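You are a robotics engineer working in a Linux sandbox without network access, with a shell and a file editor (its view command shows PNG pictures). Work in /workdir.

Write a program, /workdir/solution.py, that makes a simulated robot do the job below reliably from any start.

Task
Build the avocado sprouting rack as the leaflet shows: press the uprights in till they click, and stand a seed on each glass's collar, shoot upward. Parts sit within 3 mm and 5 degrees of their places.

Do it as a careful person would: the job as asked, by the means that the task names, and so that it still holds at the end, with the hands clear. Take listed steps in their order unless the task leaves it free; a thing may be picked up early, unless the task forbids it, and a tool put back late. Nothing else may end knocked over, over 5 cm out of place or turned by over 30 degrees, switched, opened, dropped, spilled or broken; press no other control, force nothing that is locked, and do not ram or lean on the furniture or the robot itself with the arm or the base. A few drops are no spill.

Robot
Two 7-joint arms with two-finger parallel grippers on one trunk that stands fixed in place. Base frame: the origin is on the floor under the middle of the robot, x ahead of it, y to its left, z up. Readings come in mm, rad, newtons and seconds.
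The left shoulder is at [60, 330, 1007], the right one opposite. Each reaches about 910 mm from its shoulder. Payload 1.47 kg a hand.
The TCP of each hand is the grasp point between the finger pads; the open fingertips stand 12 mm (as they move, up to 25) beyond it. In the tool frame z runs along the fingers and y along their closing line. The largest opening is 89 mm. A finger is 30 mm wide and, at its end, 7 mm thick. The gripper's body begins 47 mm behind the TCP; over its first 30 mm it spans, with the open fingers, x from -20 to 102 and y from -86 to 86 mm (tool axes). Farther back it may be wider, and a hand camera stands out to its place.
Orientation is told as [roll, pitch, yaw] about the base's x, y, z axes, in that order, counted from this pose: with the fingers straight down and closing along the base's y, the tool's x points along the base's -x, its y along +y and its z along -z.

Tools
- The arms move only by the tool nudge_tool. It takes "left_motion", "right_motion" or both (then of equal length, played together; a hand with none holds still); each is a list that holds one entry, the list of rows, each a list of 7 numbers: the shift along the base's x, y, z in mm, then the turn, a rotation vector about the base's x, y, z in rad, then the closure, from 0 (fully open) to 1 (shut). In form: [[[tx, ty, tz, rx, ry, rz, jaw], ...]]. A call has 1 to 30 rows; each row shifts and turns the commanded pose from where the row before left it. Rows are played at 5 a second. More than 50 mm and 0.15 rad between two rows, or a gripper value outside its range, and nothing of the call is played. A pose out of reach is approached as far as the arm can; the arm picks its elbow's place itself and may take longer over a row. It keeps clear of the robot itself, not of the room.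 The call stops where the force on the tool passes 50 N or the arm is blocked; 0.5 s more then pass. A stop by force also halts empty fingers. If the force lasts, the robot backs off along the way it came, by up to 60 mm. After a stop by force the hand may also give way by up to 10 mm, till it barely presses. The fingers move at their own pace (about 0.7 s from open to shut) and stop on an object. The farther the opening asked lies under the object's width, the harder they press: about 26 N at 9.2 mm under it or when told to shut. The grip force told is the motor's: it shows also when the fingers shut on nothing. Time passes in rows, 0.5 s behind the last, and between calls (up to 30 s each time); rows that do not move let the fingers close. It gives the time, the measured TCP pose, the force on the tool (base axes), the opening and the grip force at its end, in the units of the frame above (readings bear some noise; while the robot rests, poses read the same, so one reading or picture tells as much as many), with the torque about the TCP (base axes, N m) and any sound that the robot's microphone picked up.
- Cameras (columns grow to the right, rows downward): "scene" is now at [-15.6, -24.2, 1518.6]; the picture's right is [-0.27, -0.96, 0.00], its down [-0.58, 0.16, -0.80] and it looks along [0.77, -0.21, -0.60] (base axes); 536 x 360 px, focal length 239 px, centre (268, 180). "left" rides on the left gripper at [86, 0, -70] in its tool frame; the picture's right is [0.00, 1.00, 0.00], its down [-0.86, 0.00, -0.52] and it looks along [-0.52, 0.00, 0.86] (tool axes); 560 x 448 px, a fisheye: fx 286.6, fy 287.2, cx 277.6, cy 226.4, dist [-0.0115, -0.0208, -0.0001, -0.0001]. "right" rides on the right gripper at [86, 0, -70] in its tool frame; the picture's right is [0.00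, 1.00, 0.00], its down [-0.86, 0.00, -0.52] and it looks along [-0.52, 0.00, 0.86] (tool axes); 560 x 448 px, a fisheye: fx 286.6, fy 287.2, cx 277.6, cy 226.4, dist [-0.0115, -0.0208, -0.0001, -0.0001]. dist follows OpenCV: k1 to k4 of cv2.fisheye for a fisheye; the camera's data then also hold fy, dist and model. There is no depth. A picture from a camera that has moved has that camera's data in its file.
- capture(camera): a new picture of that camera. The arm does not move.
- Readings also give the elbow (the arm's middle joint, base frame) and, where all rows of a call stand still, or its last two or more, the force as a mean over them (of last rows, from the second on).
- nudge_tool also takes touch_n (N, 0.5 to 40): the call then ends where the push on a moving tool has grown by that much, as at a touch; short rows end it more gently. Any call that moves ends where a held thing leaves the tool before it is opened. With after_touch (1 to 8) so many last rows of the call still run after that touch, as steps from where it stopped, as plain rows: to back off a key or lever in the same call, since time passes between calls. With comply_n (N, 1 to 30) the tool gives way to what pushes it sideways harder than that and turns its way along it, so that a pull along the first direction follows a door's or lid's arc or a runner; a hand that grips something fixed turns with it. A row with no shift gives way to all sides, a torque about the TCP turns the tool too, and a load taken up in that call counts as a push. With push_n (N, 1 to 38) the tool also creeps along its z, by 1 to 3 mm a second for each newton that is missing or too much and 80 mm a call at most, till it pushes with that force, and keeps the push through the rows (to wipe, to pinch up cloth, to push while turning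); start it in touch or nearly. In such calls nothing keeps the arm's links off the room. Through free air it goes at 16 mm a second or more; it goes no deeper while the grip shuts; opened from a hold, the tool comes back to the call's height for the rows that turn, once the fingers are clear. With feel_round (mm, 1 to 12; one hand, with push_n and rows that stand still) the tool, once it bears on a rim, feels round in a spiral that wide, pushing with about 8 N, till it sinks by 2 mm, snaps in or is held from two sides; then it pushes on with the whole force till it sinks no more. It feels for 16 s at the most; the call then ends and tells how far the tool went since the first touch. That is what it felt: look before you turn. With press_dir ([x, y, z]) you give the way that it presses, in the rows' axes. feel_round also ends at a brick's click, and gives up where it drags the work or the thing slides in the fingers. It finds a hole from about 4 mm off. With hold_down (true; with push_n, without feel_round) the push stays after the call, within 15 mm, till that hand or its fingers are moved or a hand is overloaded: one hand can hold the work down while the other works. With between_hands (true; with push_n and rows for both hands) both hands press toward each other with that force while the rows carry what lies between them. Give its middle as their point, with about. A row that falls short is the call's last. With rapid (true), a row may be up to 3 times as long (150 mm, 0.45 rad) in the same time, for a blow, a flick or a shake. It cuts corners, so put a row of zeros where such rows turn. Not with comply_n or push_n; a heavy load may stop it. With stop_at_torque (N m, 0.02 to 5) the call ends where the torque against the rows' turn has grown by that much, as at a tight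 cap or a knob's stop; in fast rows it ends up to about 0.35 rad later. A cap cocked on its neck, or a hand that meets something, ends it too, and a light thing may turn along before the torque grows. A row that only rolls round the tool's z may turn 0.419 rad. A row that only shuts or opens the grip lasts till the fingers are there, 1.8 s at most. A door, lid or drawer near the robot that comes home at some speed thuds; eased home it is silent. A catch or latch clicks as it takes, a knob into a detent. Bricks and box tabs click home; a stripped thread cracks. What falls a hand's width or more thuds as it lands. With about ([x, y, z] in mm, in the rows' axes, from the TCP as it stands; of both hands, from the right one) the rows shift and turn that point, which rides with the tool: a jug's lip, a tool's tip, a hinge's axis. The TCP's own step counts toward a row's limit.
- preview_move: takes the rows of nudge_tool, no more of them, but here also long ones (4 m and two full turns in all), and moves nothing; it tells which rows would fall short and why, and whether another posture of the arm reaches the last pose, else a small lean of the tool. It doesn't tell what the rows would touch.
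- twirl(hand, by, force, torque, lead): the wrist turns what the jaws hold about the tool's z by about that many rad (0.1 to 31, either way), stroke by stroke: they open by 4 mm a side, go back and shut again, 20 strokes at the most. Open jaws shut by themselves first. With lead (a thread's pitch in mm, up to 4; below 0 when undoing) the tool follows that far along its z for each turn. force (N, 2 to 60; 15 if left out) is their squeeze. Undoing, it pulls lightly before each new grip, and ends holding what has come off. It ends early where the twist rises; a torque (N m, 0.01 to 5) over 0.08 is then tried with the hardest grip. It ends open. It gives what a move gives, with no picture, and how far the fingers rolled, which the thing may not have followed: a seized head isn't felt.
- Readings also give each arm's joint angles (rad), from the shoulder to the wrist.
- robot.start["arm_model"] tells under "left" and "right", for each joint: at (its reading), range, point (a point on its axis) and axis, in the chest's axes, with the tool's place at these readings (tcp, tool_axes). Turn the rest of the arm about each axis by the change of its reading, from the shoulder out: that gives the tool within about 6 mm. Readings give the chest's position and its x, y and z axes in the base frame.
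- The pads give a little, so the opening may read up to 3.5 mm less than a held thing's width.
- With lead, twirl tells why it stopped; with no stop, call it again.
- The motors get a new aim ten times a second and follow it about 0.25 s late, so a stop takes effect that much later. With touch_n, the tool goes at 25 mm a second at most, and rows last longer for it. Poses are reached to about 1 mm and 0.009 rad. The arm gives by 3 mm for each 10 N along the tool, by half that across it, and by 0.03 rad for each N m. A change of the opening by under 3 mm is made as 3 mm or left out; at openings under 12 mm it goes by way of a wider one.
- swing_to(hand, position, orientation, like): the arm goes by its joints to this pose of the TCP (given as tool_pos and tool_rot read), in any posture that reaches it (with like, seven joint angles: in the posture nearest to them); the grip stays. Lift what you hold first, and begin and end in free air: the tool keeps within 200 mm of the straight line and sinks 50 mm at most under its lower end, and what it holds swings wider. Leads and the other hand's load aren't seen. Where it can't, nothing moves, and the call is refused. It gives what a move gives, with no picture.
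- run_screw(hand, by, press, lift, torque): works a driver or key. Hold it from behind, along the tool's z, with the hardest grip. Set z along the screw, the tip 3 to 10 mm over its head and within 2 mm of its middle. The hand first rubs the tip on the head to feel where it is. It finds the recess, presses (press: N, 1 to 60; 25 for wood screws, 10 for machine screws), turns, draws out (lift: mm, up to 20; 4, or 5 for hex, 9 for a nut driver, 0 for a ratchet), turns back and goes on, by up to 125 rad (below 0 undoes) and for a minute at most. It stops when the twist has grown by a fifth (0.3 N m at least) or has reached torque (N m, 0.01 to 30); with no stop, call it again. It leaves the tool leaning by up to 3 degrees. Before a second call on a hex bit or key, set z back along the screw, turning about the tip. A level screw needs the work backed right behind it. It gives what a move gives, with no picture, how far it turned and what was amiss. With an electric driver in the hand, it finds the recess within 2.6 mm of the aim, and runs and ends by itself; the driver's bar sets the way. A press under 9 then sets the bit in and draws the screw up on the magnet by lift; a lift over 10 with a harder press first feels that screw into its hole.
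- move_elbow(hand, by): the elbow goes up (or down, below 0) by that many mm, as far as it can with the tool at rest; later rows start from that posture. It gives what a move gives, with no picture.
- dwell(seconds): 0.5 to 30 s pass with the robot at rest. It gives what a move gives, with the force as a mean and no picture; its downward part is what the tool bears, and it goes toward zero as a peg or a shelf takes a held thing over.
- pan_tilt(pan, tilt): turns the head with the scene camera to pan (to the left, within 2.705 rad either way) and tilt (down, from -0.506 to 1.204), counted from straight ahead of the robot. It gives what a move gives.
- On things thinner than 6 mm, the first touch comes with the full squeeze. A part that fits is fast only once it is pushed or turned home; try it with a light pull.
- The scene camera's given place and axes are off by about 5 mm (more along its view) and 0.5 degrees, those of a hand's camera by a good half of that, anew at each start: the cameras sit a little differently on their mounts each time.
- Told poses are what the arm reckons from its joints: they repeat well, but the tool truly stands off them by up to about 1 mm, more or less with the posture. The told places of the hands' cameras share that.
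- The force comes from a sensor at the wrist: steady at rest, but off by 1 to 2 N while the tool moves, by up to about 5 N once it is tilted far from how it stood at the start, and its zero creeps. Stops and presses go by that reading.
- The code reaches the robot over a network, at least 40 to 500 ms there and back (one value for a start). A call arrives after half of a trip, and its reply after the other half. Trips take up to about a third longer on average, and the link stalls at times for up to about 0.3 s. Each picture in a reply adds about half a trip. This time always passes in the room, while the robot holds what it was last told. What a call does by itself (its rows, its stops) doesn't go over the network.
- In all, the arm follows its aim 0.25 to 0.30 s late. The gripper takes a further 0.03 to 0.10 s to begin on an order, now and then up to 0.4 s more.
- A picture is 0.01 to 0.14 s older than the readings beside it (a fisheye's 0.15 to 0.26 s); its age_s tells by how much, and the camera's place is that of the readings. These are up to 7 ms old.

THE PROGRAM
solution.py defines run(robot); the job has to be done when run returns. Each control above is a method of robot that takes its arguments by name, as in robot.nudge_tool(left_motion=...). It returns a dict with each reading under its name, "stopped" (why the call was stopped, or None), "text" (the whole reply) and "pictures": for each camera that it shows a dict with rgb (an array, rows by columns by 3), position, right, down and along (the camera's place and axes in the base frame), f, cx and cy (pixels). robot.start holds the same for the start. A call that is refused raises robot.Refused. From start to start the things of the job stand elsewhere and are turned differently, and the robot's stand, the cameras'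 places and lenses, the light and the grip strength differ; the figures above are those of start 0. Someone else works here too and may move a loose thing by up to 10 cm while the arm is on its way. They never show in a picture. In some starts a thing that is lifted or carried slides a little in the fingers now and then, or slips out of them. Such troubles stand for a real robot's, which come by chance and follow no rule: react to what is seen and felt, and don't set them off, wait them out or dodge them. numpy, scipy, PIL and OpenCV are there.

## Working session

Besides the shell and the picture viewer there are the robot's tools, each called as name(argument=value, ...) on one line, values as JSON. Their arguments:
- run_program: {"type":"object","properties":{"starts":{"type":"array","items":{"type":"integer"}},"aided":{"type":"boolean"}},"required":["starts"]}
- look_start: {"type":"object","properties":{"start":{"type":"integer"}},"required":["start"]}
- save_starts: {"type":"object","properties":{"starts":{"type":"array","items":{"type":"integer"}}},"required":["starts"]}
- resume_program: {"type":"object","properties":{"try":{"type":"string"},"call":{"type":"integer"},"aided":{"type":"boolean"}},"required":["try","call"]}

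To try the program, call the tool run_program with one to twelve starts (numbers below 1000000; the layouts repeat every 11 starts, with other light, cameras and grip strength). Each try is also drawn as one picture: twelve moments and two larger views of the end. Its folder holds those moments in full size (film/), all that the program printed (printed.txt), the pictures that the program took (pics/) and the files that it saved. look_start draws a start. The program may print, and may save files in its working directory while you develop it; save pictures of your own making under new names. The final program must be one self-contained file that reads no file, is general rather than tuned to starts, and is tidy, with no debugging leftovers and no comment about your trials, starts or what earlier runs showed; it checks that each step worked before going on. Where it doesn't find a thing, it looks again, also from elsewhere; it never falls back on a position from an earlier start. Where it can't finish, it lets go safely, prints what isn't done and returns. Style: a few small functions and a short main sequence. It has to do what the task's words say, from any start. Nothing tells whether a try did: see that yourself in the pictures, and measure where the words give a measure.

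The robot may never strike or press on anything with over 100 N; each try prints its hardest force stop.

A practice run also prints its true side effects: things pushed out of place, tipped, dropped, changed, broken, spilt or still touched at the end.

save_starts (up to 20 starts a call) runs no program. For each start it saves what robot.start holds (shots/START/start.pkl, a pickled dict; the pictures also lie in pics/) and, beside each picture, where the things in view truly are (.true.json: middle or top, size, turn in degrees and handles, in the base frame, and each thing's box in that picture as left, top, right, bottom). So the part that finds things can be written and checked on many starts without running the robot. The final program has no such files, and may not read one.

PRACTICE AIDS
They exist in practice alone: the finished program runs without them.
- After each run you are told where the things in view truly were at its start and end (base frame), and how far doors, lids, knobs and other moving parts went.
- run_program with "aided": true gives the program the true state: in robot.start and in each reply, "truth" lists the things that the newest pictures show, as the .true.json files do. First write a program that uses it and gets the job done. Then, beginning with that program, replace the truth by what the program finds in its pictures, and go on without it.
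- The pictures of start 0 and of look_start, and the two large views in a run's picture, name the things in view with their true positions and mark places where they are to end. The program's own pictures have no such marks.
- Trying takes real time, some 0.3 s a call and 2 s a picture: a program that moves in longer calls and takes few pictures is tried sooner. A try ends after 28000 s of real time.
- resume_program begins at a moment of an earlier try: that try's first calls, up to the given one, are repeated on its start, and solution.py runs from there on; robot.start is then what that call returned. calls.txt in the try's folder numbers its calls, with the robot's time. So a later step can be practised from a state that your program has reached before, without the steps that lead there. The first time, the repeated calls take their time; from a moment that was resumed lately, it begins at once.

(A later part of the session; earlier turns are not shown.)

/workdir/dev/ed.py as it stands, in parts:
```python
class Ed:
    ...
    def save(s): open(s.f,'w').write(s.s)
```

```bash
cd /workdir; cat solution.py | sed -n 561,1070p
```

```text
        end, half = tip(self.opening) - 1.9, self.opening / 2
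        pads = [Outline(grid((-14, 15), (s * half, s * (half + 7.4)), (end - 20, end)), GREY) for s in (1, -1)]
        guesses = [self.tool @ frame(shift) for shift in grid((-6, 0, 6), (-6, 0, 6), (-12, -6, 0, 6, 12))]
        seen, share = best_fit([{**pic, 'blockers': []}], pads, guesses, (5, 5, 5, 0.01, 0.01, 0.01))
        if share < 0.4:
            raise Trouble(f'the {self.side} camera does not show its fingers')
        error = self.tool[:3, 3] - seen[:3, 3]
        self.camera += error @ self.tool[:3, :3]
        return shifted(pic, frame(error))


def picture(robot, camera):
    pic = robot.capture(camera=camera)['pictures'][camera]
    vectors = {name: np.array(pic[name], float) for name in ('position', 'right', 'down', 'along')}
    return {**pic, **vectors, 'rgb': np.asarray(pic['rgb'], np.float32), 'blockers': []}


# ---------------------------------------------------------------- the job

TABLE_HEIGHTS = (754, 739, 769, 724, 784)
# Where to look from, in the base's frame (x along it to the left, y toward the robot).
VIEWS = (((270, 30), (-280, 10)), ((150, 90), (-150, 90)))
# Where to seek a part that has gone missing, the three views of each such place, and where to stand it up.
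PLACES = ((0, 20), (260, 20), (-260, 20), (130, -130), (-130, -130), (400, -60), (-400, -60))
GLANCES = ((-80, 10), (80, 10), (0, 100))
SPOTS = np.r_[grid((0, 110, -110), (110, -90), [0]), grid((0, 70, -70), [0], [20])]
# Small offsets from the seat for successive attempts at setting a part in: along, across, and a twist of its ends.
NUDGES = ((0, 0, 0), (0, 0, 0.5), (0, 0, -0.5), (0.9, 0, 0), (-0.9, 0, 0), (0, 0.9, 0), (0, -0.9, 0))
# Hops round the aim, for a part that stands on the rim of its hole.
HOPS = np.array([(0, 0, 0), (-1, 0, 0), (-0.5, 0.9, 0), (-0.5, -0.9, 0), (0.5, 0.9, 0), (0.5, -0.9, 0), (1, 0, 0)])
# Ways in which a part may have shifted in the fingers: forward and down in mm, and its tilt in degrees.
SLIDES = [frame((x, 0, z), (0, tilt, 0)) for x, z, tilt in grid((0, -2, 2), (0, -4, -8, -12), (0, -3, 3, -6, 6, -9, 9))]


class Job:
    def __init__(self, robot):
        self.robot = robot
        self.arms = [Arm(robot, 'left'), Arm(robot, 'right')]
        self.base = None
        self.loose = {part: [] for part in STEPS}
        self.open = {part: list(part.seats) for part in STEPS}
        self.built = [(BASE, BASE.seats[0])]
        self.last_pose = None           # of the part that was last handled
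        self.tried = []                 # poses at which missing parts were believed to be

    # -- keeping clear

    def obstacles(self, but=None):
        things = [(part, self.base @ seat) for part, seat in self.built]
        things += [(part, pose) for part in STEPS for pose in self.loose[part]]
        return np.vstack([carry(pose, part.bulk) for part, pose in things if pose is not but])

    def highest(self, start, end, radius):
        """The highest point of anything within `radius` of the way between two poses."""
        points = self.obstacles()
        way = np.linspace(start[:2, 3], end[:2, 3], 25)
        return points[cdist(points[:, :2], way).min(1) < radius, 2].max(initial=self.base[2, 3])

    def travel(self, arm, tool, opening=None):
        """Goes up, across and down to a tool pose, with the hand and what it holds above everything on the way."""
        height = self.highest(arm.tool, tool, 110) + 45
        if arm.part:
            spare = 18 + 0.14 * arm.part.radius
            height = max(height, self.highest(arm.tool, tool, arm.part.radius + 30) + spare + arm.grip[2, 3])
        way = [arm.within_reach(up(max(0, height - pose[2, 3])) @ pose) for pose in (arm.tool, tool)]
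        if opening is not None and way[0][2, 3] > arm.tool[2, 3]:
            arm.move(way.pop(0))
        arm.move(*way, tool, opening=opening)

    def rise(self, arm):
        """Lifts the hand high above everything and turns it back to a plain posture there."""
        top = self.overhead(arm, arm.tool)
        arm.move(arm.within_reach(up(np.clip(top[2, 3] - arm.tool[2, 3], 0, 90)) @ arm.tool), top)
        arm.swing(self.overhead(arm, arm.plain(top)))

    def overhead(self, arm, tool, spare=70):
        """The tool pose high above everything, with enough reach to spare for turning the hand."""
        return arm.within_reach(up(self.base[2, 3] + 260 - tool[2, 3]) @ tool, spare)

    def swoop(self, arm, tool, opening=None):
        """Like `travel`, for a hand that has to turn far: it swings round high up and feels its way down."""
        self.rise(arm)
        arm.swing(self.overhead(arm, arm.plain(tool)))
        arm.swing(self.overhead(arm, tool))
        clear = up(max(0, self.highest(tool, tool, 110) + 70 - tool[2, 3])) @ tool
        arm.move(self.overhead(arm, tool, 5), arm.within_reach(clear), opening=opening)
        if stopped := arm.shift(tool[:3, 3] - arm.aim, 5, touch_n=6):
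            raise Trouble(f'the {arm.side} arm was {stopped}')
        arm.move(tool)

    def other(self, arm):
        return self.arms[arm is self.arms[0]]

    def nearer_arm(self, point):
        """The arm on whose side a point of the base's frame lies."""
        return self.arms[int(carry(self.base, point)[1] < 0)]

    def park(self, arm):
        """Brings the arm home, out of the way, and unwinds its joints."""
        if self.base is not None and apart(arm.tool, arm.home) > 20:
            with suppress(Trouble):
                self.travel(arm, arm.home, opening=60)
            arm.swing(arm.home)

    def park_both(self):
        for arm in self.arms:
            with suppress(Trouble):
                self.park(arm)

    # -- finding things

    def find_base(self):
        for pan, tilt in ((0, 0.75), (0.25, 0.6), (-0.25, 0.6)):
            self.robot.pan_tilt(pan=pan, tilt=tilt)
            pic = picture(self.robot, 'scene')
            for height in TABLE_HEIGHTS:
                found = search(pic, BASE, np.array([700, 0, height]), 240, np.arange(66, 115, 3), 2)
                if found:
                    self.base = found[0]
                    return
        raise Unfinished("the rack's base was not found")

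    def view(self, arm, x, y):
        """Takes a picture straight down from above the point (x, y) of the base's frame."""
        self.park(self.other(arm))
        tool = arm.within_reach(self.base @ level((x, y, 250), -90) @ hand(31))
        self.travel(arm, tool, opening=None if arm.part else FULL_OPENING)
        return arm.look()

    def find_rack(self, pic):
        """Fixes the base's place from the rack's upper board in a picture taken above it."""
        upper, seat = [(part, seat) for part, seat in self.built if part in (BASE, RAIL)][-1]
        for lift in (0, 12, -12, 24, -24):
            centre = carry(self.base @ seat, (0, 0, lift))
            found = search(pic, upper, centre, 120, yaw_of(self.base) + np.arange(-15, 16, 3), 8)
            if found:
                self.base = found[0] @ inv(seat)
                return
        raise Trouble('the rack was not found from close by')

    def calibrate(self, arm):
        """Looks at the base with a hand's camera, which learns its own place; returns the base's height as seen."""
        for x, y in ((40, 20), (0, 70), (90, -20)):
            with suppress(Trouble):
                self.find_rack(arm.calibrate(self.view(arm, x * arm.sign, y)))
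                return self.base[2, 3]
        raise Unfinished(f"the {arm.side} camera does not show the rack's base and the fingers")

    def get_bearings(self):
        """Finds the rack's base with the head's camera and then, closely, with the camera of each hand."""
        self.find_base()
        height = np.mean([self.calibrate(arm) for arm in self.arms])
        self.base = level((*self.base[:2, 3], height), yaw_of(self.base))

    def lying_about(self, pic, part):
        """The loose parts of one kind that the picture shows."""
        yaws = [0] if part.round else yaw_of(self.base @ part.seats[0]) + np.arange(-24, 25, 3 if part is RAIL else 8)
        centre = np.r_[pic['position'][:2], self.base[2, 3] + part.rest]
        on_rack = carry(self.base, BASE.bulk)[:, :2]
        return [pose for pose in search(pic, part, centre, 210, yaws) if cdist(on_rack, [pose[:2, 3]]).min() > 10]

    def survey(self):
        """Looks from one place after another until as many loose parts are known as there are seats."""
        for arm, (x, y) in (view for pair in VIEWS for view in zip(self.arms, pair)):
            missing = [part for part in STEPS if len(self.loose[part]) < len(part.seats)]
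            if missing:
                pic = self.view(arm, x, y)
            for part in missing:
                known, seen = self.loose[part], self.lying_about(pic, part)
                new = [pose for pose in seen if all(apart(pose, old) > part.radius for old in known)]
                self.loose[part] = (known + new)[:len(part.seats)]

    def seek(self, part):
        """Finds a part that has gone missing, however it lies; returns its pose and the pictures that show it."""
        others = self.loose[part] + [self.base @ seat for kind, seat in self.built if kind is part]
        found, lost_at = [], self.base if self.last_pose is None else self.last_pose
        for x, y in ((inv(self.base) @ lost_at)[:2, 3], *PLACES):
            centre, arm = carry(self.base, (x, y, 0)), self.nearer_arm((x, y, 0))
            pics = [self.view(arm, x + dx, y + dy) for dx, dy in GLANCES]
            for score, pose in search_fallen(pics, part, centre, others, lost_at):
                if part.lowest(pose) < self.highest(pose, pose, part.top + part.radius) + 22:
                    found.append((score - 0.05 * sum(apart(pose, old) < 8 for old in self.tried), pose, pics))
            found.sort(key=lambda f: -f[0])
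            if found and found[0][0] > 0.42:
                break
        if not found or found[0][0] < 0.3:
            raise Unfinished(f'one {part.name} cannot be found')
        self.tried.append(found[0][1])
        return found[0][1:]

    def standing(self, part, pose, pics):
        """The part's level pose if it stands on the table, else None."""
        turn = 0 if part.round else 2
        guesses = [level((*pose[:2, 3], self.base[2, 3] + rest), yaw_of(pose)) for rest in (0, part.rest)]
        seen, share = best_fit(pics, part.outlines, guesses, (4, 4, 0.03, 0.05, 0.05, 0.01 + turn))
        as_found = fit(pics, part.fallen, pose, [0.01] * 6, [2])[1]
        return levelled(seen) if abs(pose[2, 3] - seen[2, 3]) < 8 and share > as_found - 0.1 else None

    def sight_rack(self, pic, part, seat, bodies):
        """The base's pose as told by the part that `part` sits on, or None where that isn't seen."""
        under = min((s for p, s in self.built if p is part.on), key=lambda s: apart(s, seat))
        bodies = bodies + [p.body(self.base @ s) for p, s in self.built if p.on is part.on]
        slack = (3, 3, 0.1, 0.01, 0.01, 0.01) if part.on.round else (3, 3, 0.5, 0.1, 0.1, 0.7)
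        pose, share = fit([{**pic, 'blockers': pic['blockers'] + bodies}], part.on.in_rack, self.base @ under, slack)
        return pose @ inv(under) if share > 0.5 else None

    # -- choosing a grip

    def choices(self, arm, poses, grip, opening, obstacles, lift, spare=20, twist=110):
        """(cost, pose) for each of a part's poses in which the arm can reach it with the given grip, the best first."""
        points, options = np.vstack([*fingers(opening), UNDERSIDE]), []
        for pose in poses:
            tool = pose @ grip
            askew, roll = arm.askew(tool), abs(tool[2, 1])
            clearance = carry(tool, UNDERSIDE)[:, 2].min() - self.base[2, 3]
            reached = arm.reaches(tool, spare) and arm.reaches(up(lift) @ tool, spare)
            if reached and askew < twist and roll < 0.5 and clearance > 2:
                squeeze = max(14 - min(clearance, room(carry(tool, points), obstacles)), 0)
                options.append((0.1 * askew + 30 * roll + 0.5 * squeeze ** 2, pose))
        return sorted(options, key=lambda option: option[0])

    def plan(self, part, seat):
        """Chooses the loose part, the arm, its opening, and the hand's lean and headings for taking and setting in."""
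        plans, goal, rise = [], self.base @ seat, part.entry + 30
        for (index, pose), arm, lean in product(enumerate(self.loose[part]), self.arms, range(part.lean, 46, 2)):
            grip, obstacles, lift = grip_on(part, lean), self.obstacles(but=pose), goal[2, 3] - pose[2, 3] + rise
            for put_cost, put in self.choices(arm, goal @ part.turns(), grip, part.width + 10, obstacles, rise, 35)[:1]:
                for opening, extra in ((part.width + 18, 0), (part.width + 8, 28)):
                    for take_cost, take in self.choices(arm, pose @ part.turns(), grip, opening, obstacles, lift)[:1]:
                        cost = lean + take_cost + put_cost + extra + 0.02 * abs(pose[1, 3] - arm.shoulder[1])
                        plans.append((cost, index, arm, grip, take, inv(self.base) @ put, opening))
        return min(plans, key=lambda plan: plan[0])[1:] if plans else None

    def free_spots(self, part, turn, yaws):
        """Poses in which the part, turned by `turn` and then by one of `yaws`, can be set down with room round it."""
        obstacles = self.obstacles()
        poses = [self.base @ level(spot, yaw) @ part.laid(turn) for spot in SPOTS for yaw in yaws]
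        return [pose for pose in poses
                if cdist(part.body(pose)[:, :2], obstacles[obstacles[:, 2] > part.lowest(pose) + 3, :2]).min() > 12]

    def roomy_choice(self, arm, part, poses, grip, opening, obstacles):
        """The best (cost, pose), as a list of one or none, at which the fingers can open and shut untouched."""
        bodies = [body for width in (part.width, opening - 8, opening) for body in fingers(width)]
        swept = carry(grip, np.vstack([UNDERSIDE, *bodies]))
        for cost, pose in self.choices(arm, poses, grip, opening, obstacles, 40, spare=10, twist=180):
            points = carry(pose, swept)
            if points[:, 2].min() > part.lowest(pose) + 1.5 and room(points, obstacles) > 2.5:
                return [(cost, pose)]
        return []

    def plan_rescue(self, part, pose, sideways):
        """Chooses the arm, the grip and the spot for standing a part up or, at a cost, for laying it down better."""
        square = yaw_of(part.seats[0]) + np.array([-30, -15, 0, 15, 30, 150, 165, 180, 195, 210])
        goals = [(0, self.free_spots(part, up(0), range(0, 360, 20) if part.round else square))]
        if tilt_of(pose) > 45:
            goals += [(60, self.free_spots(part, frame(turn=(0, 90, 0)) @ inv(sideways), (20, 40, 140, 160)))]
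        plans, obstacles = [], self.obstacles()
        for arm, lean, ahead in product(self.arms, range(-130, 131, 5), (14, 10, 6, 2, -2)):
            grip = sideways @ grip_on(part, lean, ahead)
            grip_cost = 0.1 * abs(lean - 20 - tilt_of(pose) / 2) - ahead
            takes = self.roomy_choice(arm, part, pose @ part.turns(), grip, part.width + 18, obstacles)
            for (take_cost, take), (extra, spots) in product(takes, goals):
                for put_cost, put in self.roomy_choice(arm, part, spots, grip, part.width + 10, obstacles):
                    plans.append((grip_cost + take_cost + put_cost + extra + 0.03 * put[0, 3], arm, grip, take, put))
        if not plans:
            raise Unfinished(f'a fallen {part.name} is out of reach')
        return min(plans, key=lambda plan: plan[0])[1:]

    # -- handling a part

    def pick(self, arm, part, pose, grip):
        """Looks at the part from just above and again with the fingers round it; takes it and returns its pose."""
        slack = (4, 4, 0.03, 0.05, 0.05, 0.01 if part.round else 2)
        shifts = grid(range(-100, 101, 10) if part is RAIL else [0], [0], [0])
        seen, share = best_fit([arm.look()], part.outlines, [pose @ frame(shift) for shift in shifts], slack)
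        if share < 0.5 or apart(seen, pose) > 8:
            raise Trouble(f'the {part.name} is not where it was seen')
        pose = levelled(seen)
        arm.move(up(part.top - part.low + 4) @ pose @ grip)
        if arm.lower((pose @ grip)[2, 3], 5, 5) and arm.tool[2, 3] > (pose @ grip)[2, 3] + 3:
            raise Trouble(f'the fingers met something on their way down to the {part.name}')
        seen, share = fit([arm.look()], part.outlines, pose, slack)
        if share < 0.4 or apart(seen, pose) > 3:
            raise Trouble(f'the {part.name} is not between the fingers')
        arm.take(part, levelled(seen), grip)
        return levelled(seen)

    def measure(self, arm, seat):
        """Finds from new pictures where the rack is and how the held part lies; returns whether the rack was seen."""
        part, pivot = arm.part, up(arm.part.hold)
        watcher = self.post_watcher(arm, seat) if part is UPRIGHT else None
        pics, held = [arm.look()], part.body(arm.tool @ inv(arm.grip))
        base = self.sight_rack(pics[0], part, seat, [held])
        if base is None:
            return False
        if watcher:
            side = watcher.look()
            other = self.sight_rack(side, part, seat, [held, *arm.finger_bodies(), carry(arm.tool, HOUSING)])
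            if other is not None:
                side['blockers'] += [*arm.finger_bodies(), carry(arm.tool, HOUSING)]
                pics.append(shifted(side, base @ inv(other)))
        self.base = level((*base[:2, 3], self.base[2, 3]), yaw_of(base))
        if part is not SEED:
            outlines, taken = moved(part.in_hand, inv(pivot)), arm.tool @ inv(arm.taken) @ pivot
            fits = [fit(pics, outlines, taken @ slide, (3, 0.4, 3, 0.3, 4, 0.4), (6, 4, 3, 2, 2)) for slide in SLIDES]
            seen, share = max(fits, key=lambda f: f[1] + 0.04 * (f is fits[0]))
            if share > 0.45:
                arm.grip = pivot @ inv(seen) @ arm.tool
        return True

    def post_watcher(self, arm, seat):
        """Puts the other hand where its camera sees the held upright and its slot from the side."""
        watcher = self.other(arm)
        place = level((self.base @ seat)[:3, 3], yaw_of(self.base) - 90 - 68 * watcher.sign)
        self.travel(watcher, place @ frame((-165, 0, 105)) @ hand(45), opening=FULL_OPENING)
        return watcher

    def set_in(self, arm, home):
        """Lowers the held part till it touches, hopping round on a rim; returns whether it ends in its seat."""
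        part = arm.part
        for hop in HOPS if part.snug else HOPS[:1]:
            if hop.any():
                aside = home @ inv(arm.grip) @ frame(hop) @ arm.grip
                arm.move(up(arm.tool[2, 3] + 5 - aside[2, 3]) @ aside, pace=3)
            touched = arm.lower(home[2, 3] - 9, 2, 4 if part.round else 6)
            arm.check_held()
            if not touched or arm.tool[2, 3] < home[2, 3] + part.short:
                return touched
        return False

    def insert(self, arm, seat):
        """Carries the held part to its seat, lines it up and sets it in; tries again where it catches."""
        part = arm.part
        for dx, dy, twist in NUDGES:
            self.travel(arm, arm.within_reach(self.base @ frame((0, part.stage, part.entry + 30)) @ seat @ arm.grip))
            if not self.measure(arm, seat):
                self.find_rack(self.view(arm, 40 * arm.sign, 60))
                continue
            home = self.base @ frame((dx, dy, 0)) @ seat @ level(yaw=np.degrees(twist / part.radius)) @ arm.grip
            if not arm.reaches(home, 5):
                break
            self.travel(arm, up(part.entry + 5) @ home)
            if self.set_in(arm, home):
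                return True
            arm.move(up(part.entry + 20) @ home, pace=15)
        return False

    def put_back(self, arm, pose):
        """Sets the held part down where it stood or, if the way there is barred, on what lies below."""
        with suppress(Trouble):
            self.travel(arm, arm.within_reach(up(25) @ pose @ arm.grip))
        arm.lower((pose @ arm.grip)[2, 3] - 10, 2, 4)

    def press(self, arm, seat):
        """Presses on the upright with the shut fingertips till it clicks, steering against the arm's sideways give."""
        top = self.base @ seat @ up(UPRIGHT.top)
        for lean in range(8, 60, 2):
            tool = top @ hand(lean) @ frame((15, 0, -tip(0)))
            if arm.reaches(up(30) @ tool):
                break
        arm.move(up(25) @ tool)
        arm.set_fingers(0)
        arm.move(up(5) @ tool, pace=8)
        start, idle, clicks, sent = arm.tool[:3, 3], arm.force, self.clicks(), np.zeros(3)
        for depth in range(7, 45, 3):
            give, force = arm.tool[:3, 3] - start - sent, arm.force - idle
            if self.clicks() > clicks or force[2] > 30:
                break
            drift = (give[:2] - 0.3 * force[:2]) / max(give[2], 4) * (give[2] + 3)
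            arm.shift(np.r_[-drift, -depth] - sent, 2)
            sent = np.r_[-drift, -depth]
        arm.shift(-sent + (0, 0, 25), 10)

    def clicks(self):
        return sum(arm.clicks for arm in self.arms)

    def click_in(self, arm, seat, clicks):
        """Presses the upright till more than `clicks` clicks have been heard."""
        for _ in range(3):
            if self.clicks() == clicks:
                self.press(arm, seat)
        if self.clicks() == clicks:
            raise Unfinished('an upright does not click')

    def seated(self, arm, part, seat):
        """Whether the part is seen in its seat, from where the hand is or else from above."""
        goal, outlines = self.base @ seat @ up(part.hold), moved(part.in_rack, up(-part.hold))
        guesses, slack = [goal], (3, 3, 3, 1.5, 1.5, 0.01 if part.round else 1)
        if part is SEED:
            guesses = [goal @ frame(turn=turn) for turn in grid((-10, 0, 10), (-10, 0, 10), [0])]
            slack = (3, 3, 0.7, 6, 6, 0.01)
        for look in (arm.look, lambda: self.view(arm, seat[0, 3], 60)):
            seen, share = best_fit([look()], outlines, guesses, slack)
            if share > 0.5 and apart(seen, goal) < 3.5 and abs(seen[2, 3] - goal[2, 3]) < 5 and tilt_of(seen) < 5:
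                return True
        return False

    def inspect(self, part):
        """Opens again the seats of those collars or seeds that have been knocked out of place."""
        for index, (kind, seat) in reversed(list(enumerate(self.built))):
            if kind is part and part in (COLLAR, SEED) and not self.seated(self.nearer_arm(seat[:3, 3]), part, seat):
                self.open[part].append(self.built.pop(index)[1])

    def fit_part(self, part):
        """Fetches one loose part and sets it into the open seat that is farthest from where the parts lie."""
        self.open[part].sort(key=lambda seat: apart(self.base @ seat, self.loose[part][0]))
        plan = self.plan(part, self.open[part][-1])
        if plan is None:
            return self.stand_up(part, self.loose[part].pop())
        index, arm, grip, pose, goal, opening = plan
        self.park(self.other(arm))
        self.travel(arm, up(part.top - part.low + 10) @ pose @ grip, opening=opening)
        self.last_pose = self.loose[part].pop(index)
        clicks, done = self.clicks(), False
        try:
            pose = self.pick(arm, part, pose, grip)
            done = self.insert(arm, goal)
        finally:
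            if arm.holds() and not done:
                self.put_back(arm, pose)
            self.release(arm, part)
        if not done:
            raise Trouble(f'the {part.name} does not go into its place')
        if part is UPRIGHT:
            self.click_in(arm, goal, clicks)
        elif not self.seated(arm, part, goal):
            raise Trouble(f'the {part.name} does not sit in its place')
        self.built.append((part, self.open[part].pop()))

    def release(self, arm, part):
        if arm.part:
            self.last_pose = arm.tool @ inv(arm.grip)
        arm.let_go(part)

    def stand_up(self, part, pose):
        """Takes a part as it lies and sets it down on a free spot, on its foot where one move allows that."""
        held, sideways = part, up(0)
        if part is UPRIGHT and abs(pose[2, 1]) > abs(pose[2, 0]):
            held, sideways = replace(part, width=56, hold=45), level(yaw=90)
        arm, grip, pose, spot = self.plan_rescue(held, pose, sideways)
        self.park(self.other(arm))
        try:
            self.swoop(arm, up(40) @ pose @ grip, opening=held.width + 18)
            pics, middle = [arm.look()], frame(carry(pose, (0, 0, part.top / 2)))
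            seen, _ = fit(pics, moved(part.fallen, inv(middle) @ pose), middle, (2, 2, 0.05, 0.05, 0.05, 2))
            pose = seen @ inv(middle) @ pose
            if filled(pics, part, pose) < 0.6:
                raise Trouble(f'the {part.name} is not where it was seen')
            arm.move(up(40) @ pose @ grip)
            arm.lower((pose @ grip)[2, 3], 3, 4)
            arm.take(held, pose, grip)
            self.swoop(arm, up(15) @ spot @ arm.grip)
            arm.check_held()
        finally:
            if arm.holds():
                arm.lower((spot @ arm.grip)[2, 3] - 8, 2, 3)
            self.release(arm, held)
            self.rise(arm)
        if tilt_of(spot) < 1:
            self.loose[part].append(spot)

    def retrieve(self, part):
        """Seeks a missing part; one that stands counts as loose again, any other is stood up to be sought anew."""
        self.inspect(part)
        pose, pics = self.seek(part)
        self.park_both()
        level_pose = self.standing(part, pose, pics)
        if level_pose is None:
            self.stand_up(part, pose)
        else:
            self.loose[part].append(level_pose)

    def build(self, part):
        """Fills all seats of one kind of part."""
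        for _ in range(len(part.seats) + 16):
            try:
                if len(self.loose[part]) < len(self.open[part]):
                    self.retrieve(part)
                else:
                    self.fit_part(part)
            except Trouble as trouble:
                print(f'Trying again: {trouble}.')
                self.park_both()
            if not self.open[part]:
                return
        raise Unfinished(f'one {part.name} could not be put in place')


def run(robot):
    job = Job(robot)
    try:
        for arm in job.arms:
            arm.swing(arm.home)
        job.get_bearings()
        job.survey()
        for part in STEPS:
            job.build(part)
        print('The rack is built.')
    except (Trouble, Unfinished, robot.Refused) as trouble:
        left = ', '.join(f'{len(seats)} x {part.name}' for part, seats in job.open.items() if seats)
        print(f'Not done: {left} ({trouble}).')
    job.park_both()
```

```bash
cd /workdir/runs/040_start110; ls; cat printed.txt; cut -c1-220 calls.txt | sed -n 60,215p; ls pics
```

```text
calls.txt
film
film.png
pics
printed.txt
solution.py
Trying again: the rail is not where it was seen.
Trying again: the fingers met something on their way down to the rail.
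Trying again: the fingers met something on their way down to the rail.
Trying again: the fingers met something on their way down to the rail.
Trying again: the rail is not where it was seen.
Trying again: the fingers met something on their way down to the rail.
Trying again: the rail is not where it was seen.
Trying again: the rail is not where it was seen.
Trying again: the rail is not where it was seen.
Not done: 1 x rail, 4 x glass, 4 x collar, 4 x seed (one rail could not be put in place).
60 138.5 s capture
61 138.7 s capture
62 142.5 s nudge_tool
63 145.2 s nudge_tool
64 146.2 s nudge_tool
65 147.5 s nudge_tool
66 148.7 s nudge_tool
67 149.7 s nudge_tool
68 151.3 s nudge_tool
69 152.7 s nudge_tool
70 153.7 s nudge_tool
71 154.6 s nudge_tool
72 155.6 s nudge_tool
73 156.6 s nudge_tool
74 158.2 s nudge_tool
75 159.4 s nudge_tool
76 163.6 s nudge_tool
77 165.1 s swing_to
78 168.1 s nudge_tool
79 168.2 s capture
80 169.5 s nudge_tool
81 170.5 s nudge_tool
82 175.1 s nudge_tool
83 176.3 s swing_to
84 180.3 s nudge_tool
85 180.4 s capture
86 182.8 s nudge_tool
87 182.8 s capture
88 185.1 s nudge_tool
89 185.1 s capture
90 219.1 s nudge_tool
91 220.2 s swing_to
92 225.1 s nudge_tool
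93 225.2 s capture
94 227.1 s nudge_tool
95 228.6 s nudge_tool
96 229.4 s nudge_tool
97 230.3 s nudge_tool
98 231.6 s nudge_tool
99 235.7 s nudge_tool
100 236.5 s swing_to
101 240.5 s nudge_tool
102 240.6 s capture
103 243.0 s nudge_tool
104 243.0 s capture
105 245.3 s nudge_tool
106 245.3 s capture
107 279.7 s nudge_tool
108 280.8 s swing_to
109 285.6 s nudge_tool
110 285.7 s capture
111 287.4 s nudge_tool
112 288.9 s nudge_tool
113 289.6 s nudge_tool
114 290.6 s nudge_tool
115 291.8 s nudge_tool
116 296.0 s nudge_tool
117 296.8 s swing_to
118 301.0 s nudge_tool
119 301.0 s capture
120 303.5 s nudge_tool
121 303.5 s capture
122 305.7 s nudge_tool
123 305.8 s capture
124 340.2 s nudge_tool
125 341.2 s swing_to
126 346.2 s nudge_tool
127 346.2 s capture
128 348.1 s nudge_tool
129 349.6 s nudge_tool
130 350.4 s nudge_tool
131 351.4 s nudge_tool
132 352.5 s nudge_tool
133 356.7 s nudge_tool
134 357.5 s swing_to
135 361.5 s nudge_tool
136 361.6 s capture
137 364.0 s nudge_tool
138 364.0 s capture
139 366.3 s nudge_tool
140 366.3 s capture
141 400.7 s nudge_tool
142 401.8 s swing_to
143 406.6 s nudge_tool
144 406.6 s capture
145 407.9 s nudge_tool
146 408.9 s nudge_tool
147 413.5 s nudge_tool
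148 414.3 s swing_to
149 418.5 s nudge_tool
150 418.6 s capture
151 421.0 s nudge_tool
152 421.1 s capture
153 423.3 s nudge_tool
154 423.3 s capture
155 457.7 s nudge_tool
156 458.8 s swing_to
157 463.6 s nudge_tool
158 463.7 s capture
159 465.3 s nudge_tool
160 466.6 s nudge_tool
161 467.4 s nudge_tool
162 468.4 s nudge_tool
163 469.6 s nudge_tool
164 473.8 s nudge_tool
165 474.6 s swing_to
166 478.6 s nudge_tool
167 478.7 s capture
168 481.1 s nudge_tool
169 481.1 s capture
170 483.4 s nudge_tool
171 483.4 s capture
172 517.8 s nudge_tool
173 518.9 s swing_to
174 524.5 s nudge_tool
175 524.6 s capture
176 526.0 s nudge_tool
177 527.1 s nudge_tool
178 528.5 s nudge_tool
179 533.1 s nudge_tool
180 533.9 s swing_to
181 538.6 s nudge_tool
182 538.7 s capture
183 541.1 s nudge_tool
184 541.2 s capture
185 543.4 s nudge_tool
186 543.4 s capture
187 577.8 s nudge_tool
188 578.8 s swing_to
189 583.7 s nudge_tool
190 583.8 s capture
191 585.2 s nudge_tool
192 586.2 s nudge_tool
193 590.6 s nudge_tool
194 591.4 s swing_to
195 595.6 s nudge_tool
196 595.6 s capture
197 598.0 s nudge_tool
198 598.1 s capture
199 600.3 s nudge_tool
200 600.4 s capture
201 634.8 s nudge_tool
202 635.8 s swing_to
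203 641.5 s nudge_tool
204 641.5 s capture
205 643.0 s nudge_tool
206 643.9 s nudge_tool
207 645.3 s nudge_tool
208 649.9 s nudge_tool
209 650.7 s swing_to
000_left.json
000_left.png
000_right.json
000_right.png
000_scene.json
000_scene.png
005_scene.json
005_scene.png
008_left.json
008_left.png
014_right.json
014_right.png
019_left.json
019_left.png
024_right.json
024_right.png
029_left.json
029_left.png
036_right.json
036_right.png
039_right.json
039_right.png
045_right.json
045_right.png
046_left.json
046_left.png
070_left.json
070_left.png
073_left.json
073_left.png
078_left.json
078_left.png
079_right.json
079_right.png
101_right.json
101_right.png
108_right.json
108_right.png
110_right.json
110_right.png
112_right.json
112_right.png
117_right.json
117_right.png
127_right.json
127_right.png
129_right.json
129_right.png
132_right.json
132_right.png
137_right.json
137_right.png
147_right.json
147_right.png
149_right.json
149_right.png
151_right.json
151_right.png
156_right.json
156_right.png
166_right.json
166_right.png
168_right.json
168_right.png
170_right.json
170_right.png
175_right.json
175_right.png
181_right.json
181_right.png
183_right.json
183_right.png
186_right.json
186_right.png
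191_right.json
191_right.png
200_right.json
200_right.png
202_right.json
202_right.png
205_right.json
205_right.png
210_right.json
210_right.png
217_left.json
217_left.png
219_left.json
219_left.png
221_left.json
221_left.png
226_right.json
226_right.png
232_right.json
232_right.png
234_right.json
234_right.png
236_right.json
236_right.png
241_right.json
241_right.png
```

```bash
cd /workdir; ls dev; cat dev/mk.sh; cat dev/lg.sh; cat dev/ed.py; cat dev/rp.py; cat dev/mkt.sh
```

```text
aided.py
base_exp.py
bias.py
cases.py
cover.py
drop.py
ed.py
fallen.py
ft.py
hooks.py
kin.py
lg.sh
lib.py
main.py
main_v1.py
main_v2.py
main_v3.py
main_v4.py
main_v5.py
main_v6.py
main_v7.py
mk.sh
mkt.sh
mont.py
mounts.pkl
reseek.py
rp.py
shares.py
sk.py
stand.py
tip.py
vision.py
vt.py
yawchk.py
#!/bin/bash
cd /workdir; cat dev/main.py dev/hooks.py > solution.py; python3 -c "import ast;ast.parse(open('solution.py').read())"
#!/bin/bash
for d in /workdir/runs/$1*; do echo "## $d"; grep -vE "^  \.|^    fit" $d/log.txt | cut -c1-${2:-190}; done
class Ed:
    def __init__(s,f='/workdir/dev/main.py'): s.f=f; s.s=open(f).read()
    def rep(s,a,b):
        assert s.s.count(a)==1,(s.s.count(a),a); s.s=s.s.replace(a,b)
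    def between(s,a,b,new):
        i=s.s.index(a); j=s.s.index(b,i); s.s=s.s[:i]+new+s.s[j:]
    def save(s): open(s.f,'w').write(s.s)
import sys, glob, pickle, json, importlib
sys.path.insert(0,'/workdir/dev')
from main import *
import main as M
from PIL import Image
np.set_printoptions(suppress=True,linewidth=200,precision=1)
NAMES = {'base': 'rack base', 'rail': 'rack rail', 'upright': 'rack upright', 'glass': 'sprouting glass', 'collar': 'seed collar', 'seed': 'sprouted seed'}
def picfiles(run):
    calls=[int(l.split()[0]) for l in open(f'{run}/calls.txt') if l.strip().endswith('capture')]
    files=sorted([f for f in glob.glob(f'{run}/pics/*.png') if '/000_' not in f], key=lambda f:int(f.split('/')[-1].split('_')[0]))
    return dict(zip(calls[-len(files):],files))
class Run:
    def __init__(s,run):
        s.run=glob.glob(f'/workdir/runs/{run}*')[0]; s.files=picfiles(s.run); s.fits=pickle.load(open(s.run+'/fits.pkl','rb'))
    def pic(s,p): return {**p,'rgb':np.array(Image.open(s.files[p['call']]).convert('RGB')).astype(np.float32)}
    def pics(s,i): return [s.pic(p) for p in s.fits[i]['pics']]
def desc(T): return f"{T[:3,3]} {Rotation.from_matrix(T[:3,:3]).as_rotvec(degrees=True)}"
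def draw(pic,outlines,pose,s=2,crop=None,extra=(),gain=1):
    im=cv2.resize(np.clip(255*(pic['rgb']/255)**(1/gain),0,255).astype(np.uint8),None,fx=s,fy=s,interpolation=cv2.INTER_CUBIC)
    def dot(a,c): cv2.circle(im,tuple(np.round((a+0.5)*s-0.5).astype(int)),0 if s<3 else 1,c,-1)
    if outlines:
        pts,out,rise=edge_points(outlines,pose,pic['position']); sh=in_view(pic,pts)
        off,peak,_=edge_offsets(pic,pts,out,rise,2)
        for a,v,o,p in zip(project(pic,pts),sh,off,peak):
            dot(a,(80,80,255) if not v else (0,255,0) if abs(o)<1 and p>0.035 else (255,0,0))
    for P in extra:
        for a in project(pic,P): dot(a,(255,255,0))
    if crop is not None: im=im[crop[1]*s:crop[3]*s,crop[0]*s:crop[2]*s]
    return im[::-1,::-1]
def stack(ims,cols=1):
    w=max(i.shape[1] for i in ims);h=max(i.shape[0] for i in ims)
    W=np.zeros((h*((len(ims)+cols-1)//cols),w*cols,3),np.uint8)
    for k,i in enumerate(ims):
        if i.ndim==2: i=np.dstack([i]*3)
        W[(k//cols)*h:(k//cols)*h+i.shape[0],(k%cols)*w:(k%cols)*w+i.shape[1]]=i
    return W
def save(im,p='/workdir/pics/a.png'): Image.fromarray(np.ascontiguousarray(im)).save(p)
def plane(c,T,o,u,v,ur,vr,s=4,grid=10,gain=1):
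    U=np.arange(ur[0],ur[1],1/s); V=np.arange(vr[0],vr[1],1/s)
    P=carry(T,np.array(o,float)+U[None,:,None]*np.array(u,float)+V[:,None,None]*np.array(v,float))
    im=np.clip(255*(colours(c,P)/255)**(1/gain),0,255).astype(np.uint8)
    if grid:
        for a in range(int(np.ceil(ur[0]/grid))*grid,int(ur[1]),grid):
            x=int(round((a-ur[0])*s)); im[::4,min(x,im.shape[1]-1)]=(255,0,0) if a==0 else (0,255,255)
            if a%(2*grid)==0: cv2.putText(im,str(a),(x+1,10),0,0.35,(255,255,0),1)
        for a in range(int(np.ceil(vr[0]/grid))*grid,int(vr[1]),grid):
            y=int(round((a-vr[0])*s)); im[min(y,im.shape[0]-1),::4]=(255,0,0) if a==0 else (0,255,255)
            if a%(2*grid)==0: cv2.putText(im,str(a),(1,y-1),0,0.35,(255,255,0),1)
    return im
def OL(f): return [Outline(*o) for o in f['outlines']]
#!/bin/bash
cd /workdir; cat dev/main.py dev/hooks.py dev/tip.py > solution.py; echo "$1" >> solution.py; python3 -c "import ast;ast.parse(open('solution.py').read())"
```

```bash
cd /workdir; cat dev/hooks.py; cat dev/mont.py; python3 - <<'E'
from PIL import Image
import numpy as np
fs=['019_left','101_right','108_right','110_right','112_right','117_right']
ims=[np.array(Image.open(f'runs/040_start110/pics/{f}.png').convert('RGB'))[::-1,::-1] for f in fs]
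W=np.vstack([np.hstack(ims[:3]),np.hstack(ims[3:])])
Image.fromarray(W).save('pics/r110_a.png')
E
```

```text
# ======== practice logging (not part of the final program) ========
import time as _time, pickle as _pk, sys as _sys, traceback as _tb
np.set_printoptions(suppress=True, linewidth=200, precision=1)
_NAMES = {'base': 'rack base', 'rail': 'rack rail', 'upright': 'rack upright', 'glass': 'sprouting glass', 'collar': 'seed collar', 'seed': 'sprouted seed'}
class _Spy:
    def __init__(s, robot):
        s._r = robot; s.start = robot.start; s.Refused = robot.Refused; s.n = 0; s.t = 0; s.truth = robot.start.get('truth') or []
        s.f = open('log.txt', 'w'); s.fits = []
    def w(s, *a): s.f.write(' '.join(str(x) for x in a) + '\n'); s.f.flush()
    def __getattr__(s, name):
        f = getattr(s._r, name)
        def call(**kw):
            try: r = f(**kw)
            except s.Refused as x: s.w('REFUSED', name, x, kw if name == 'swing_to' else ''); raise
            s.n += 1; s.t = r.get('t', s.t)
            if r.get('truth') is not None: s.truth = r['truth']
            for p in (r.get('pictures') or {}).values(): p['call'] = s.n; p['cam'] = kw.get('camera')
            extra = [l[:200] for l in r['text'].split('\n') if not l.startswith(('stops so', 't:', 'left_', 'right_', 'chest', 'head', 'left joints', 'right joints'))]
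            if name == 'nudge_tool':
                h = 'left' if 'left_motion' in kw else 'right'; rows = np.array(kw[h + '_motion'][0])
                s.w(f'  .{s.n} {s.t} {h[0]} n{len(rows)} d{rows[:, :3].sum(0)} {"touch" if "touch_n" in kw else ""} -> {r[h + "_tool_pos"]} F{r[h + "_ft_force"]} w{r[h + "_gripper_width"]} j{r[h + "_joint angles"]}', extra or '')
            elif name != 'capture': s.w(f'  .{s.n} {name}', r.get(kw.get('hand', '') + '_joint angles', ''), extra or '')
            return r
        return call
    def true(s, part, pose):
        c = carry(pose, (0, 0, part.top / 2)); T = [t for t in s.truth if t['name'] == _NAMES[part.name]]
        if not T: return ''
        t = min(T, key=lambda t: np.linalg.norm(t['centre'] - c))
        tilt = np.degrees(np.arccos(min(1, pose[2, 2])))
        return f"err {c - t['centre']} tilt {tilt:.1f}/{t['tilt']} true {t['centre']} yaw {t['yaw']}"
def _d(T): return f"{T[:3, 3]} {Rotation.from_matrix(T[:3, :3]).as_rotvec(degrees=True)}"
def _lean(T): return round(np.degrees(np.arctan2(-T[2, 0] * -1, -T[2, 2])))
_run, _fit = run, fit
def run(robot):
    spy = _Spy(robot); last = {}
    def fit2(pics, outlines, guess, slack, *a):
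        r = _fit(pics, outlines, guess, slack, *a); who = _sys._getframe(1).f_code.co_name; last['share'] = r[1]; last['pose'] = r[0]
        if who == '<genexpr>': return r
        if who == '<listcomp>': who = _sys._getframe(2).f_code.co_name
        if who == 'measure': last['best'] = max(last['best'], r[1])
        if who == 'sight_rack': last['rack'] = r[1]
        if who == 'measure': last['n'] += 1
        if who not in ('search', 'search_fallen') and (who != 'measure' or last['n'] == 1):
            spy.fits.append(dict(who=who, pics=[{k: v for k, v in p.items() if k != 'rgb'} for p in pics], outlines=[tuple(o) for o in outlines], guess=guess, slack=slack, args=a, result=r, truth=spy.truth, part=last.get('part')))
            spy.w(f'    fit#{len(spy.fits) - 1} {who} pics {[p["call"] for p in pics]} share {r[1]:.2f} moved {_d(inv(guess) @ r[0])}')
        return r
    globals()['fit'] = fit2
    globals()['print'] = lambda *a: (spy.w('PRINT', *a), _sys.stdout.write(f'[{spy.n}] ' + ' '.join(map(str, a)) + '\n'))
    def wrap(cls, name, after):
        f = getattr(cls, name)
        def g(self, *a, **k):
            if name == 'fit_part': last['part'] = a[0].name; spy.w(f'=== {a[0].name} call {spy.n}')
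            if name == 'measure': last['grip'] = a[0].taken; last['best'] = 0; last['n'] = 0
            r = f(self, *a, **k); after(self, r, *a, **k); return r
        setattr(cls, name, g)
    wrap(Job, 'fit_part', lambda *a: None)
    wrap(Job, 'find_rack', lambda j, r, pic: spy.w('BEARINGS', _d(j.base), spy.true(BASE, j.base)))
    wrap(Job, 'survey', lambda j, r: [spy.w('SURVEY', p.name, [x[:3, 3] for x in j.loose[p]]) for p in STEPS])
    wrap(Job, 'plan', lambda j, r, part, seat: r and spy.w('PLAN', r[1].side, 'lean', _lean(r[2]), 'take', r[3][:3, 3], round(yaw_of(r[3])), 'put', round(yaw_of(j.base @ r[4])), 'open', r[5] - part.width))
    wrap(Job, 'pick', lambda j, r, arm, part, *a: spy.w('PICK', part.name, spy.true(part, r)))
    def measured(j, r, arm, seat, *a):
        part = arm.part; under = min((s for p, s in j.built if p is part.on), key=lambda s: apart(s, seat))
        spy.w('MEASURE', part.name, f"{last['best']:.2f}", spy.true(part, arm.tool @ inv(arm.grip)).split('true')[0], '| slid', _d(up(-part.hold) @ last['grip'] @ inv(arm.grip) @ up(part.hold)), '| rack', f"{last['rack']:.2f}", spy.true(part.on, j.base @ under).split('tilt')[0])
    def lowered(j, r, height, *a):
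        if j.part or _sys._getframe(2).f_code.co_name == 'stand_up': spy.w('LOWER', r, f'{j.tool[2, 3] - height - 9:.1f}', j.force, j.part and spy.true(j.part, j.tool @ inv(j.grip)))
    wrap(Arm, 'lower', lowered)
    wrap(Job, 'measure', measured)
    wrap(Job, 'seated', lambda j, r, arm, part, seat: spy.w('SEATED', r, part.name, f'{last["share"]:.2f}', _d(inv(j.base @ seat @ up(part.hold)) @ last['pose']), spy.true(part, j.base @ seat)))
    _bf = best_fit
    def bf(pics, outlines, guesses, slack):
        r = _bf(pics, outlines, guesses, slack); last['pose'], last['share'] = r; who = _sys._getframe(1).f_code.co_name
        if who in ('seated', 'pick'):
            spy.fits.append(dict(who=who, pics=[{k: v for k, v in p.items() if k != 'rgb'} for p in pics], outlines=[tuple(o) for o in outlines], guess=guesses[len(guesses) // 2], slack=slack, args=(), result=r, truth=spy.truth, part=last.get('part')))
            spy.w(f'    fit#{len(spy.fits) - 1} {who} pics {[p["call"] for p in pics]} share {r[1]:.2f} moved {_d(inv(guesses[len(guesses) // 2]) @ r[0])}')
        return r
    globals()['best_fit'] = bf
    def sought(j, r, part):
        spy.w('SOUGHT', part.name, 'call', spy.n, 'cpu', round(_time.process_time()), spy.true(part, r[0]))
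        _pk.dump(dict(part=part.name, pose=r[0], pics=[{**p, 'rgb': p['rgb'].astype(np.uint8)} for p in r[1]], truth=spy.truth, base=j.base, loose={p.name: j.loose[p] for p in STEPS}, built=[(p.name, s) for p, s in j.built]), open(f'seek{spy.n}.pkl', 'wb'))
    wrap(Job, 'seek', sought)
    _sf = search_fallen
    def sf(pics, part, *a):
        r = sorted(_sf(pics, part, *a), key=lambda f: -f[0]); spy.w('MATCHES', ' '.join(f'{s:.2f}{carry(p, (0, 0, part.top / 2)).round()}t{tilt_of(p):.0f}' for s, p in r[:3])); return r
    globals()['search_fallen'] = sf
    wrap(Job, 'standing', lambda j, r, *a: spy.w('STANDING', r is not None))
    wrap(Job, 'plan_rescue', lambda j, r, part, *a: spy.w('RESCUE', r[0].side, 'L', _lean(r[1]), 'take lean', _lean(r[2] @ r[1]), 'askew', round(r[0].askew(r[2] @ r[1])), 'put', r[3][:3, 3], 'tilt', round(tilt_of(r[3])), 'askew', round(r[0].askew(r[3] @ r[1])), 'cpu', round(_time.process_time())))
    wrap(Job, 'stand_up', lambda j, r, part, pose: None)
    wrap(Job, 'click_in', lambda j, r, arm, seat, c: spy.w('CLICKED', spy.true(UPRIGHT, j.base @ seat)))
    _look = Arm.look
    def look(a): p = _look(a); p.update(tool=a.tool, opening=a.opening, grip=a.taken); return p
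    Arm.look = look
    try: globals().get('_test', _run)(spy)
    except Exception: spy.w(_tb.format_exc()); _sys.stdout.write(_tb.format_exc()[-600:])
    _pk.dump(spy.fits, open('fits.pkl', 'wb'))
import sys
from PIL import Image
def mont(files,out,cols=2,scale=1.0,rot=False):
    ims=[Image.open(f).convert('RGB') for f in files]
    if rot: ims=[i.rotate(180) for i in ims]
    ims=[i.resize((int(i.width*scale),int(i.height*scale)),Image.LANCZOS) for i in ims]
    w=max(i.width for i in ims);h=max(i.height for i in ims)
    W=Image.new('RGB',(w*cols,h*((len(ims)+cols-1)//cols)))
    for k,i in enumerate(ims): W.paste(i,((k%cols)*w,(k//cols)*h))
    W.save(out)
if __name__=='__main__':
    mont(sys.argv[5:],sys.argv[1],int(sys.argv[2]),float(sys.argv[3]),int(sys.argv[4]))
```

View /workdir/pics/r110_a.png

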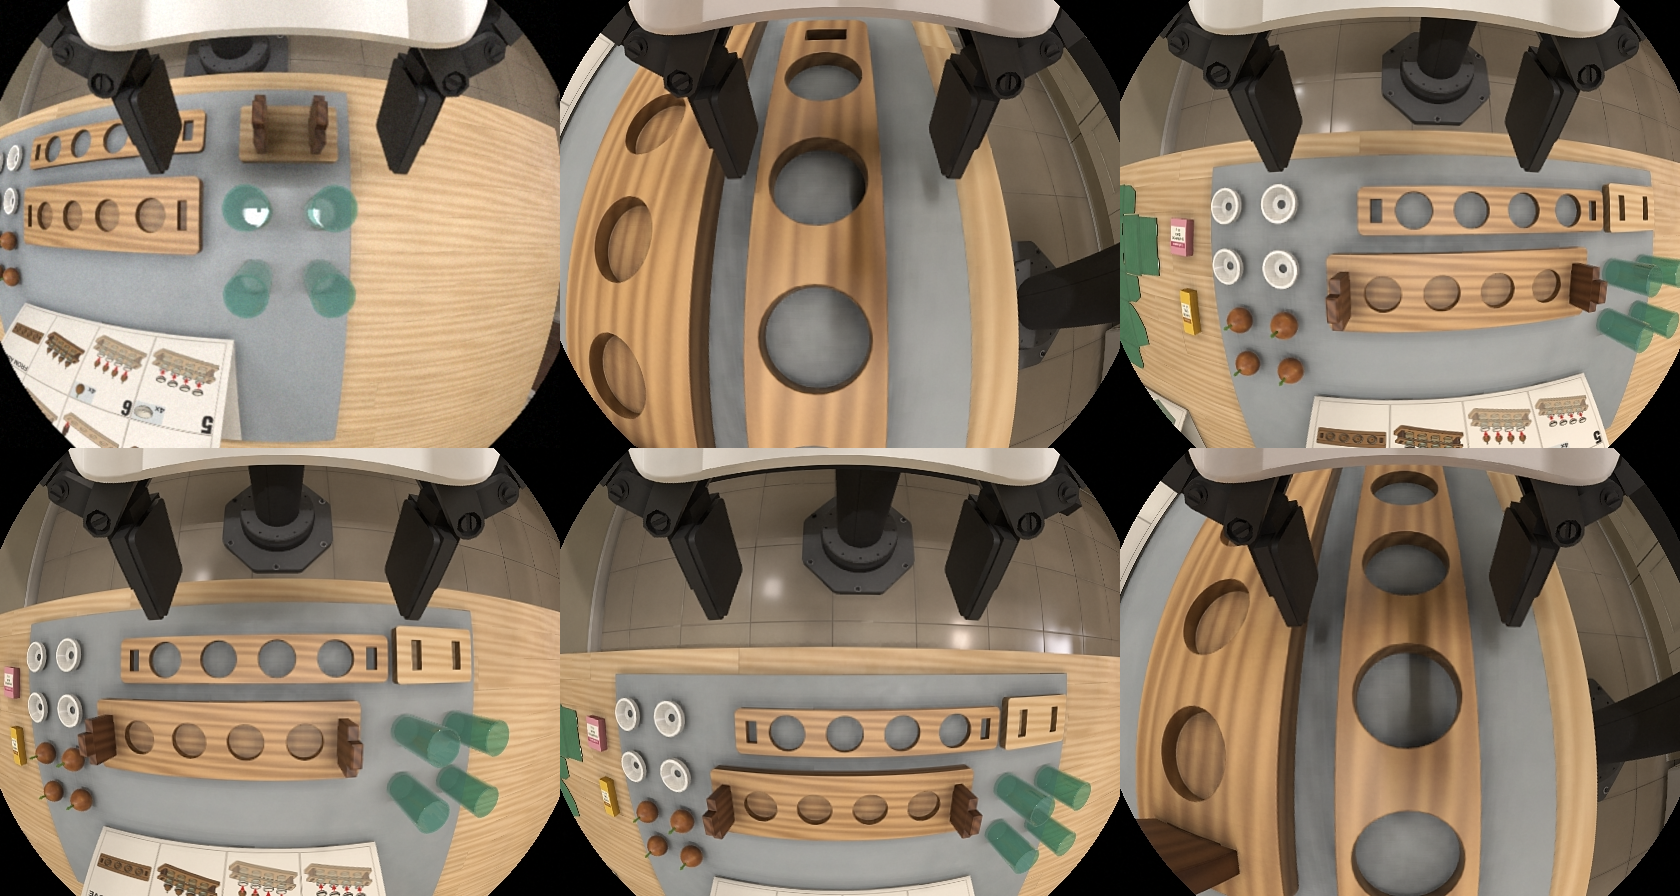

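```bash
cd /workdir; cp dev/main.py dev/main_v8.py; bash dev/mk.sh; tail -3 solution.py
```

```text
    try: globals().get('_test', _run)(spy)
    except Exception: spy.w(_tb.format_exc()); _sys.stdout.write(_tb.format_exc()[-600:])
    _pk.dump(spy.fits, open('fits.pkl', 'wb'))
```

run_program(starts=[110], aided=true)

```text
start 110: the program ran to its end; ended at 696 s after 355 calls; force stops 0; side effects: none; picture: runs/041_start110/film.png
truly, at the start (base frame, mm): rack base middle [702.0, -64.0, 764.0], turned -90.0 degrees; sprouting glass middle [695.0, 176.0, 806.0], turned -90.0 degrees; sprouting glass middle [695.0, 256.0, 806.0], turned -90.0 degrees; sprouting glass middle [775.0, 176.0, 806.0], turned -90.0 degrees; sprouting glass middle [775.0, 256.0, 806.0], turned -90.0 degrees; rack rail middle [592.0, -65.0, 760.0], turned -90.0 degrees; seed collar middle [594.0, -300.0, 763.0], turned -90.0 degrees; sprouted seed middle [750.0, -299.0, 785.0], turned -90.0 degrees; seed collar middle [594.0, -385.0, 763.0], turned -90.0 degrees; sprouted seed middle [750.0, -369.0, 785.0], turned -40.0 degrees; seed collar middle [676.0, -300.0, 763.0], turned -90.0 degrees; sprouted seed middle [818.0, -299.0, 785.0], turned 10.0 degrees; seed collar middle [676.0, -385.0, 763.0], turned -90.0 degrees; sprouted seed middle [818.0, -369.0, 785.0], turned 60.0 degrees; rack upright middle [598.0, 247.0, 800.0], turned -90.0 degrees; rack upright middle [598.0, 183.0, 800.0], turned -90.0 degrees
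truly, at the end (base frame, mm): rack base middle [702.0, -64.0, 764.0], turned -90.0 degrees; sprouting glass middle [702.0, 41.0, 813.0], turned -130.0 degrees; sprouting glass middle [702.0, -169.0, 813.0], turned -120.0 degrees; sprouting glass middle [702.0, -29.0, 813.0], turned -110.0 degrees; sprouting glass middle [702.0, -99.0, 813.0], turned -120.0 degrees; rack rail middle [702.0, -64.0, 830.0], turned -90.0 degrees; seed collar middle [702.0, 42.0, 867.0], turned -60.0 degrees; sprouted seed middle [702.0, -28.0, 894.0], turned -88.0 degrees; seed collar middle [703.0, -29.0, 867.0], turned -30.0 degrees; sprouted seed middle [702.0, -101.0, 894.0], turned 25.0 degrees; seed collar middle [703.0, -170.0, 867.0], turned -82.0 degrees; sprouted seed middle [703.0, 42.0, 894.0], turned 20.0 degrees; seed collar middle [703.0, -99.0, 867.0], turned -39.0 degrees; sprouted seed middle [704.0, -169.0, 894.0], turned 60.0 degrees; rack upright middle [701.0, 86.0, 803.0], turned -90.0 degrees; rack upright middle [703.0, -214.0, 803.0], turned -89.0 degrees
[275] Trying again: the right arm was stopped in row 9 (right hand): the held thing left the tool; the commanded pose is now the measured one.
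[353] The rack is built.
```

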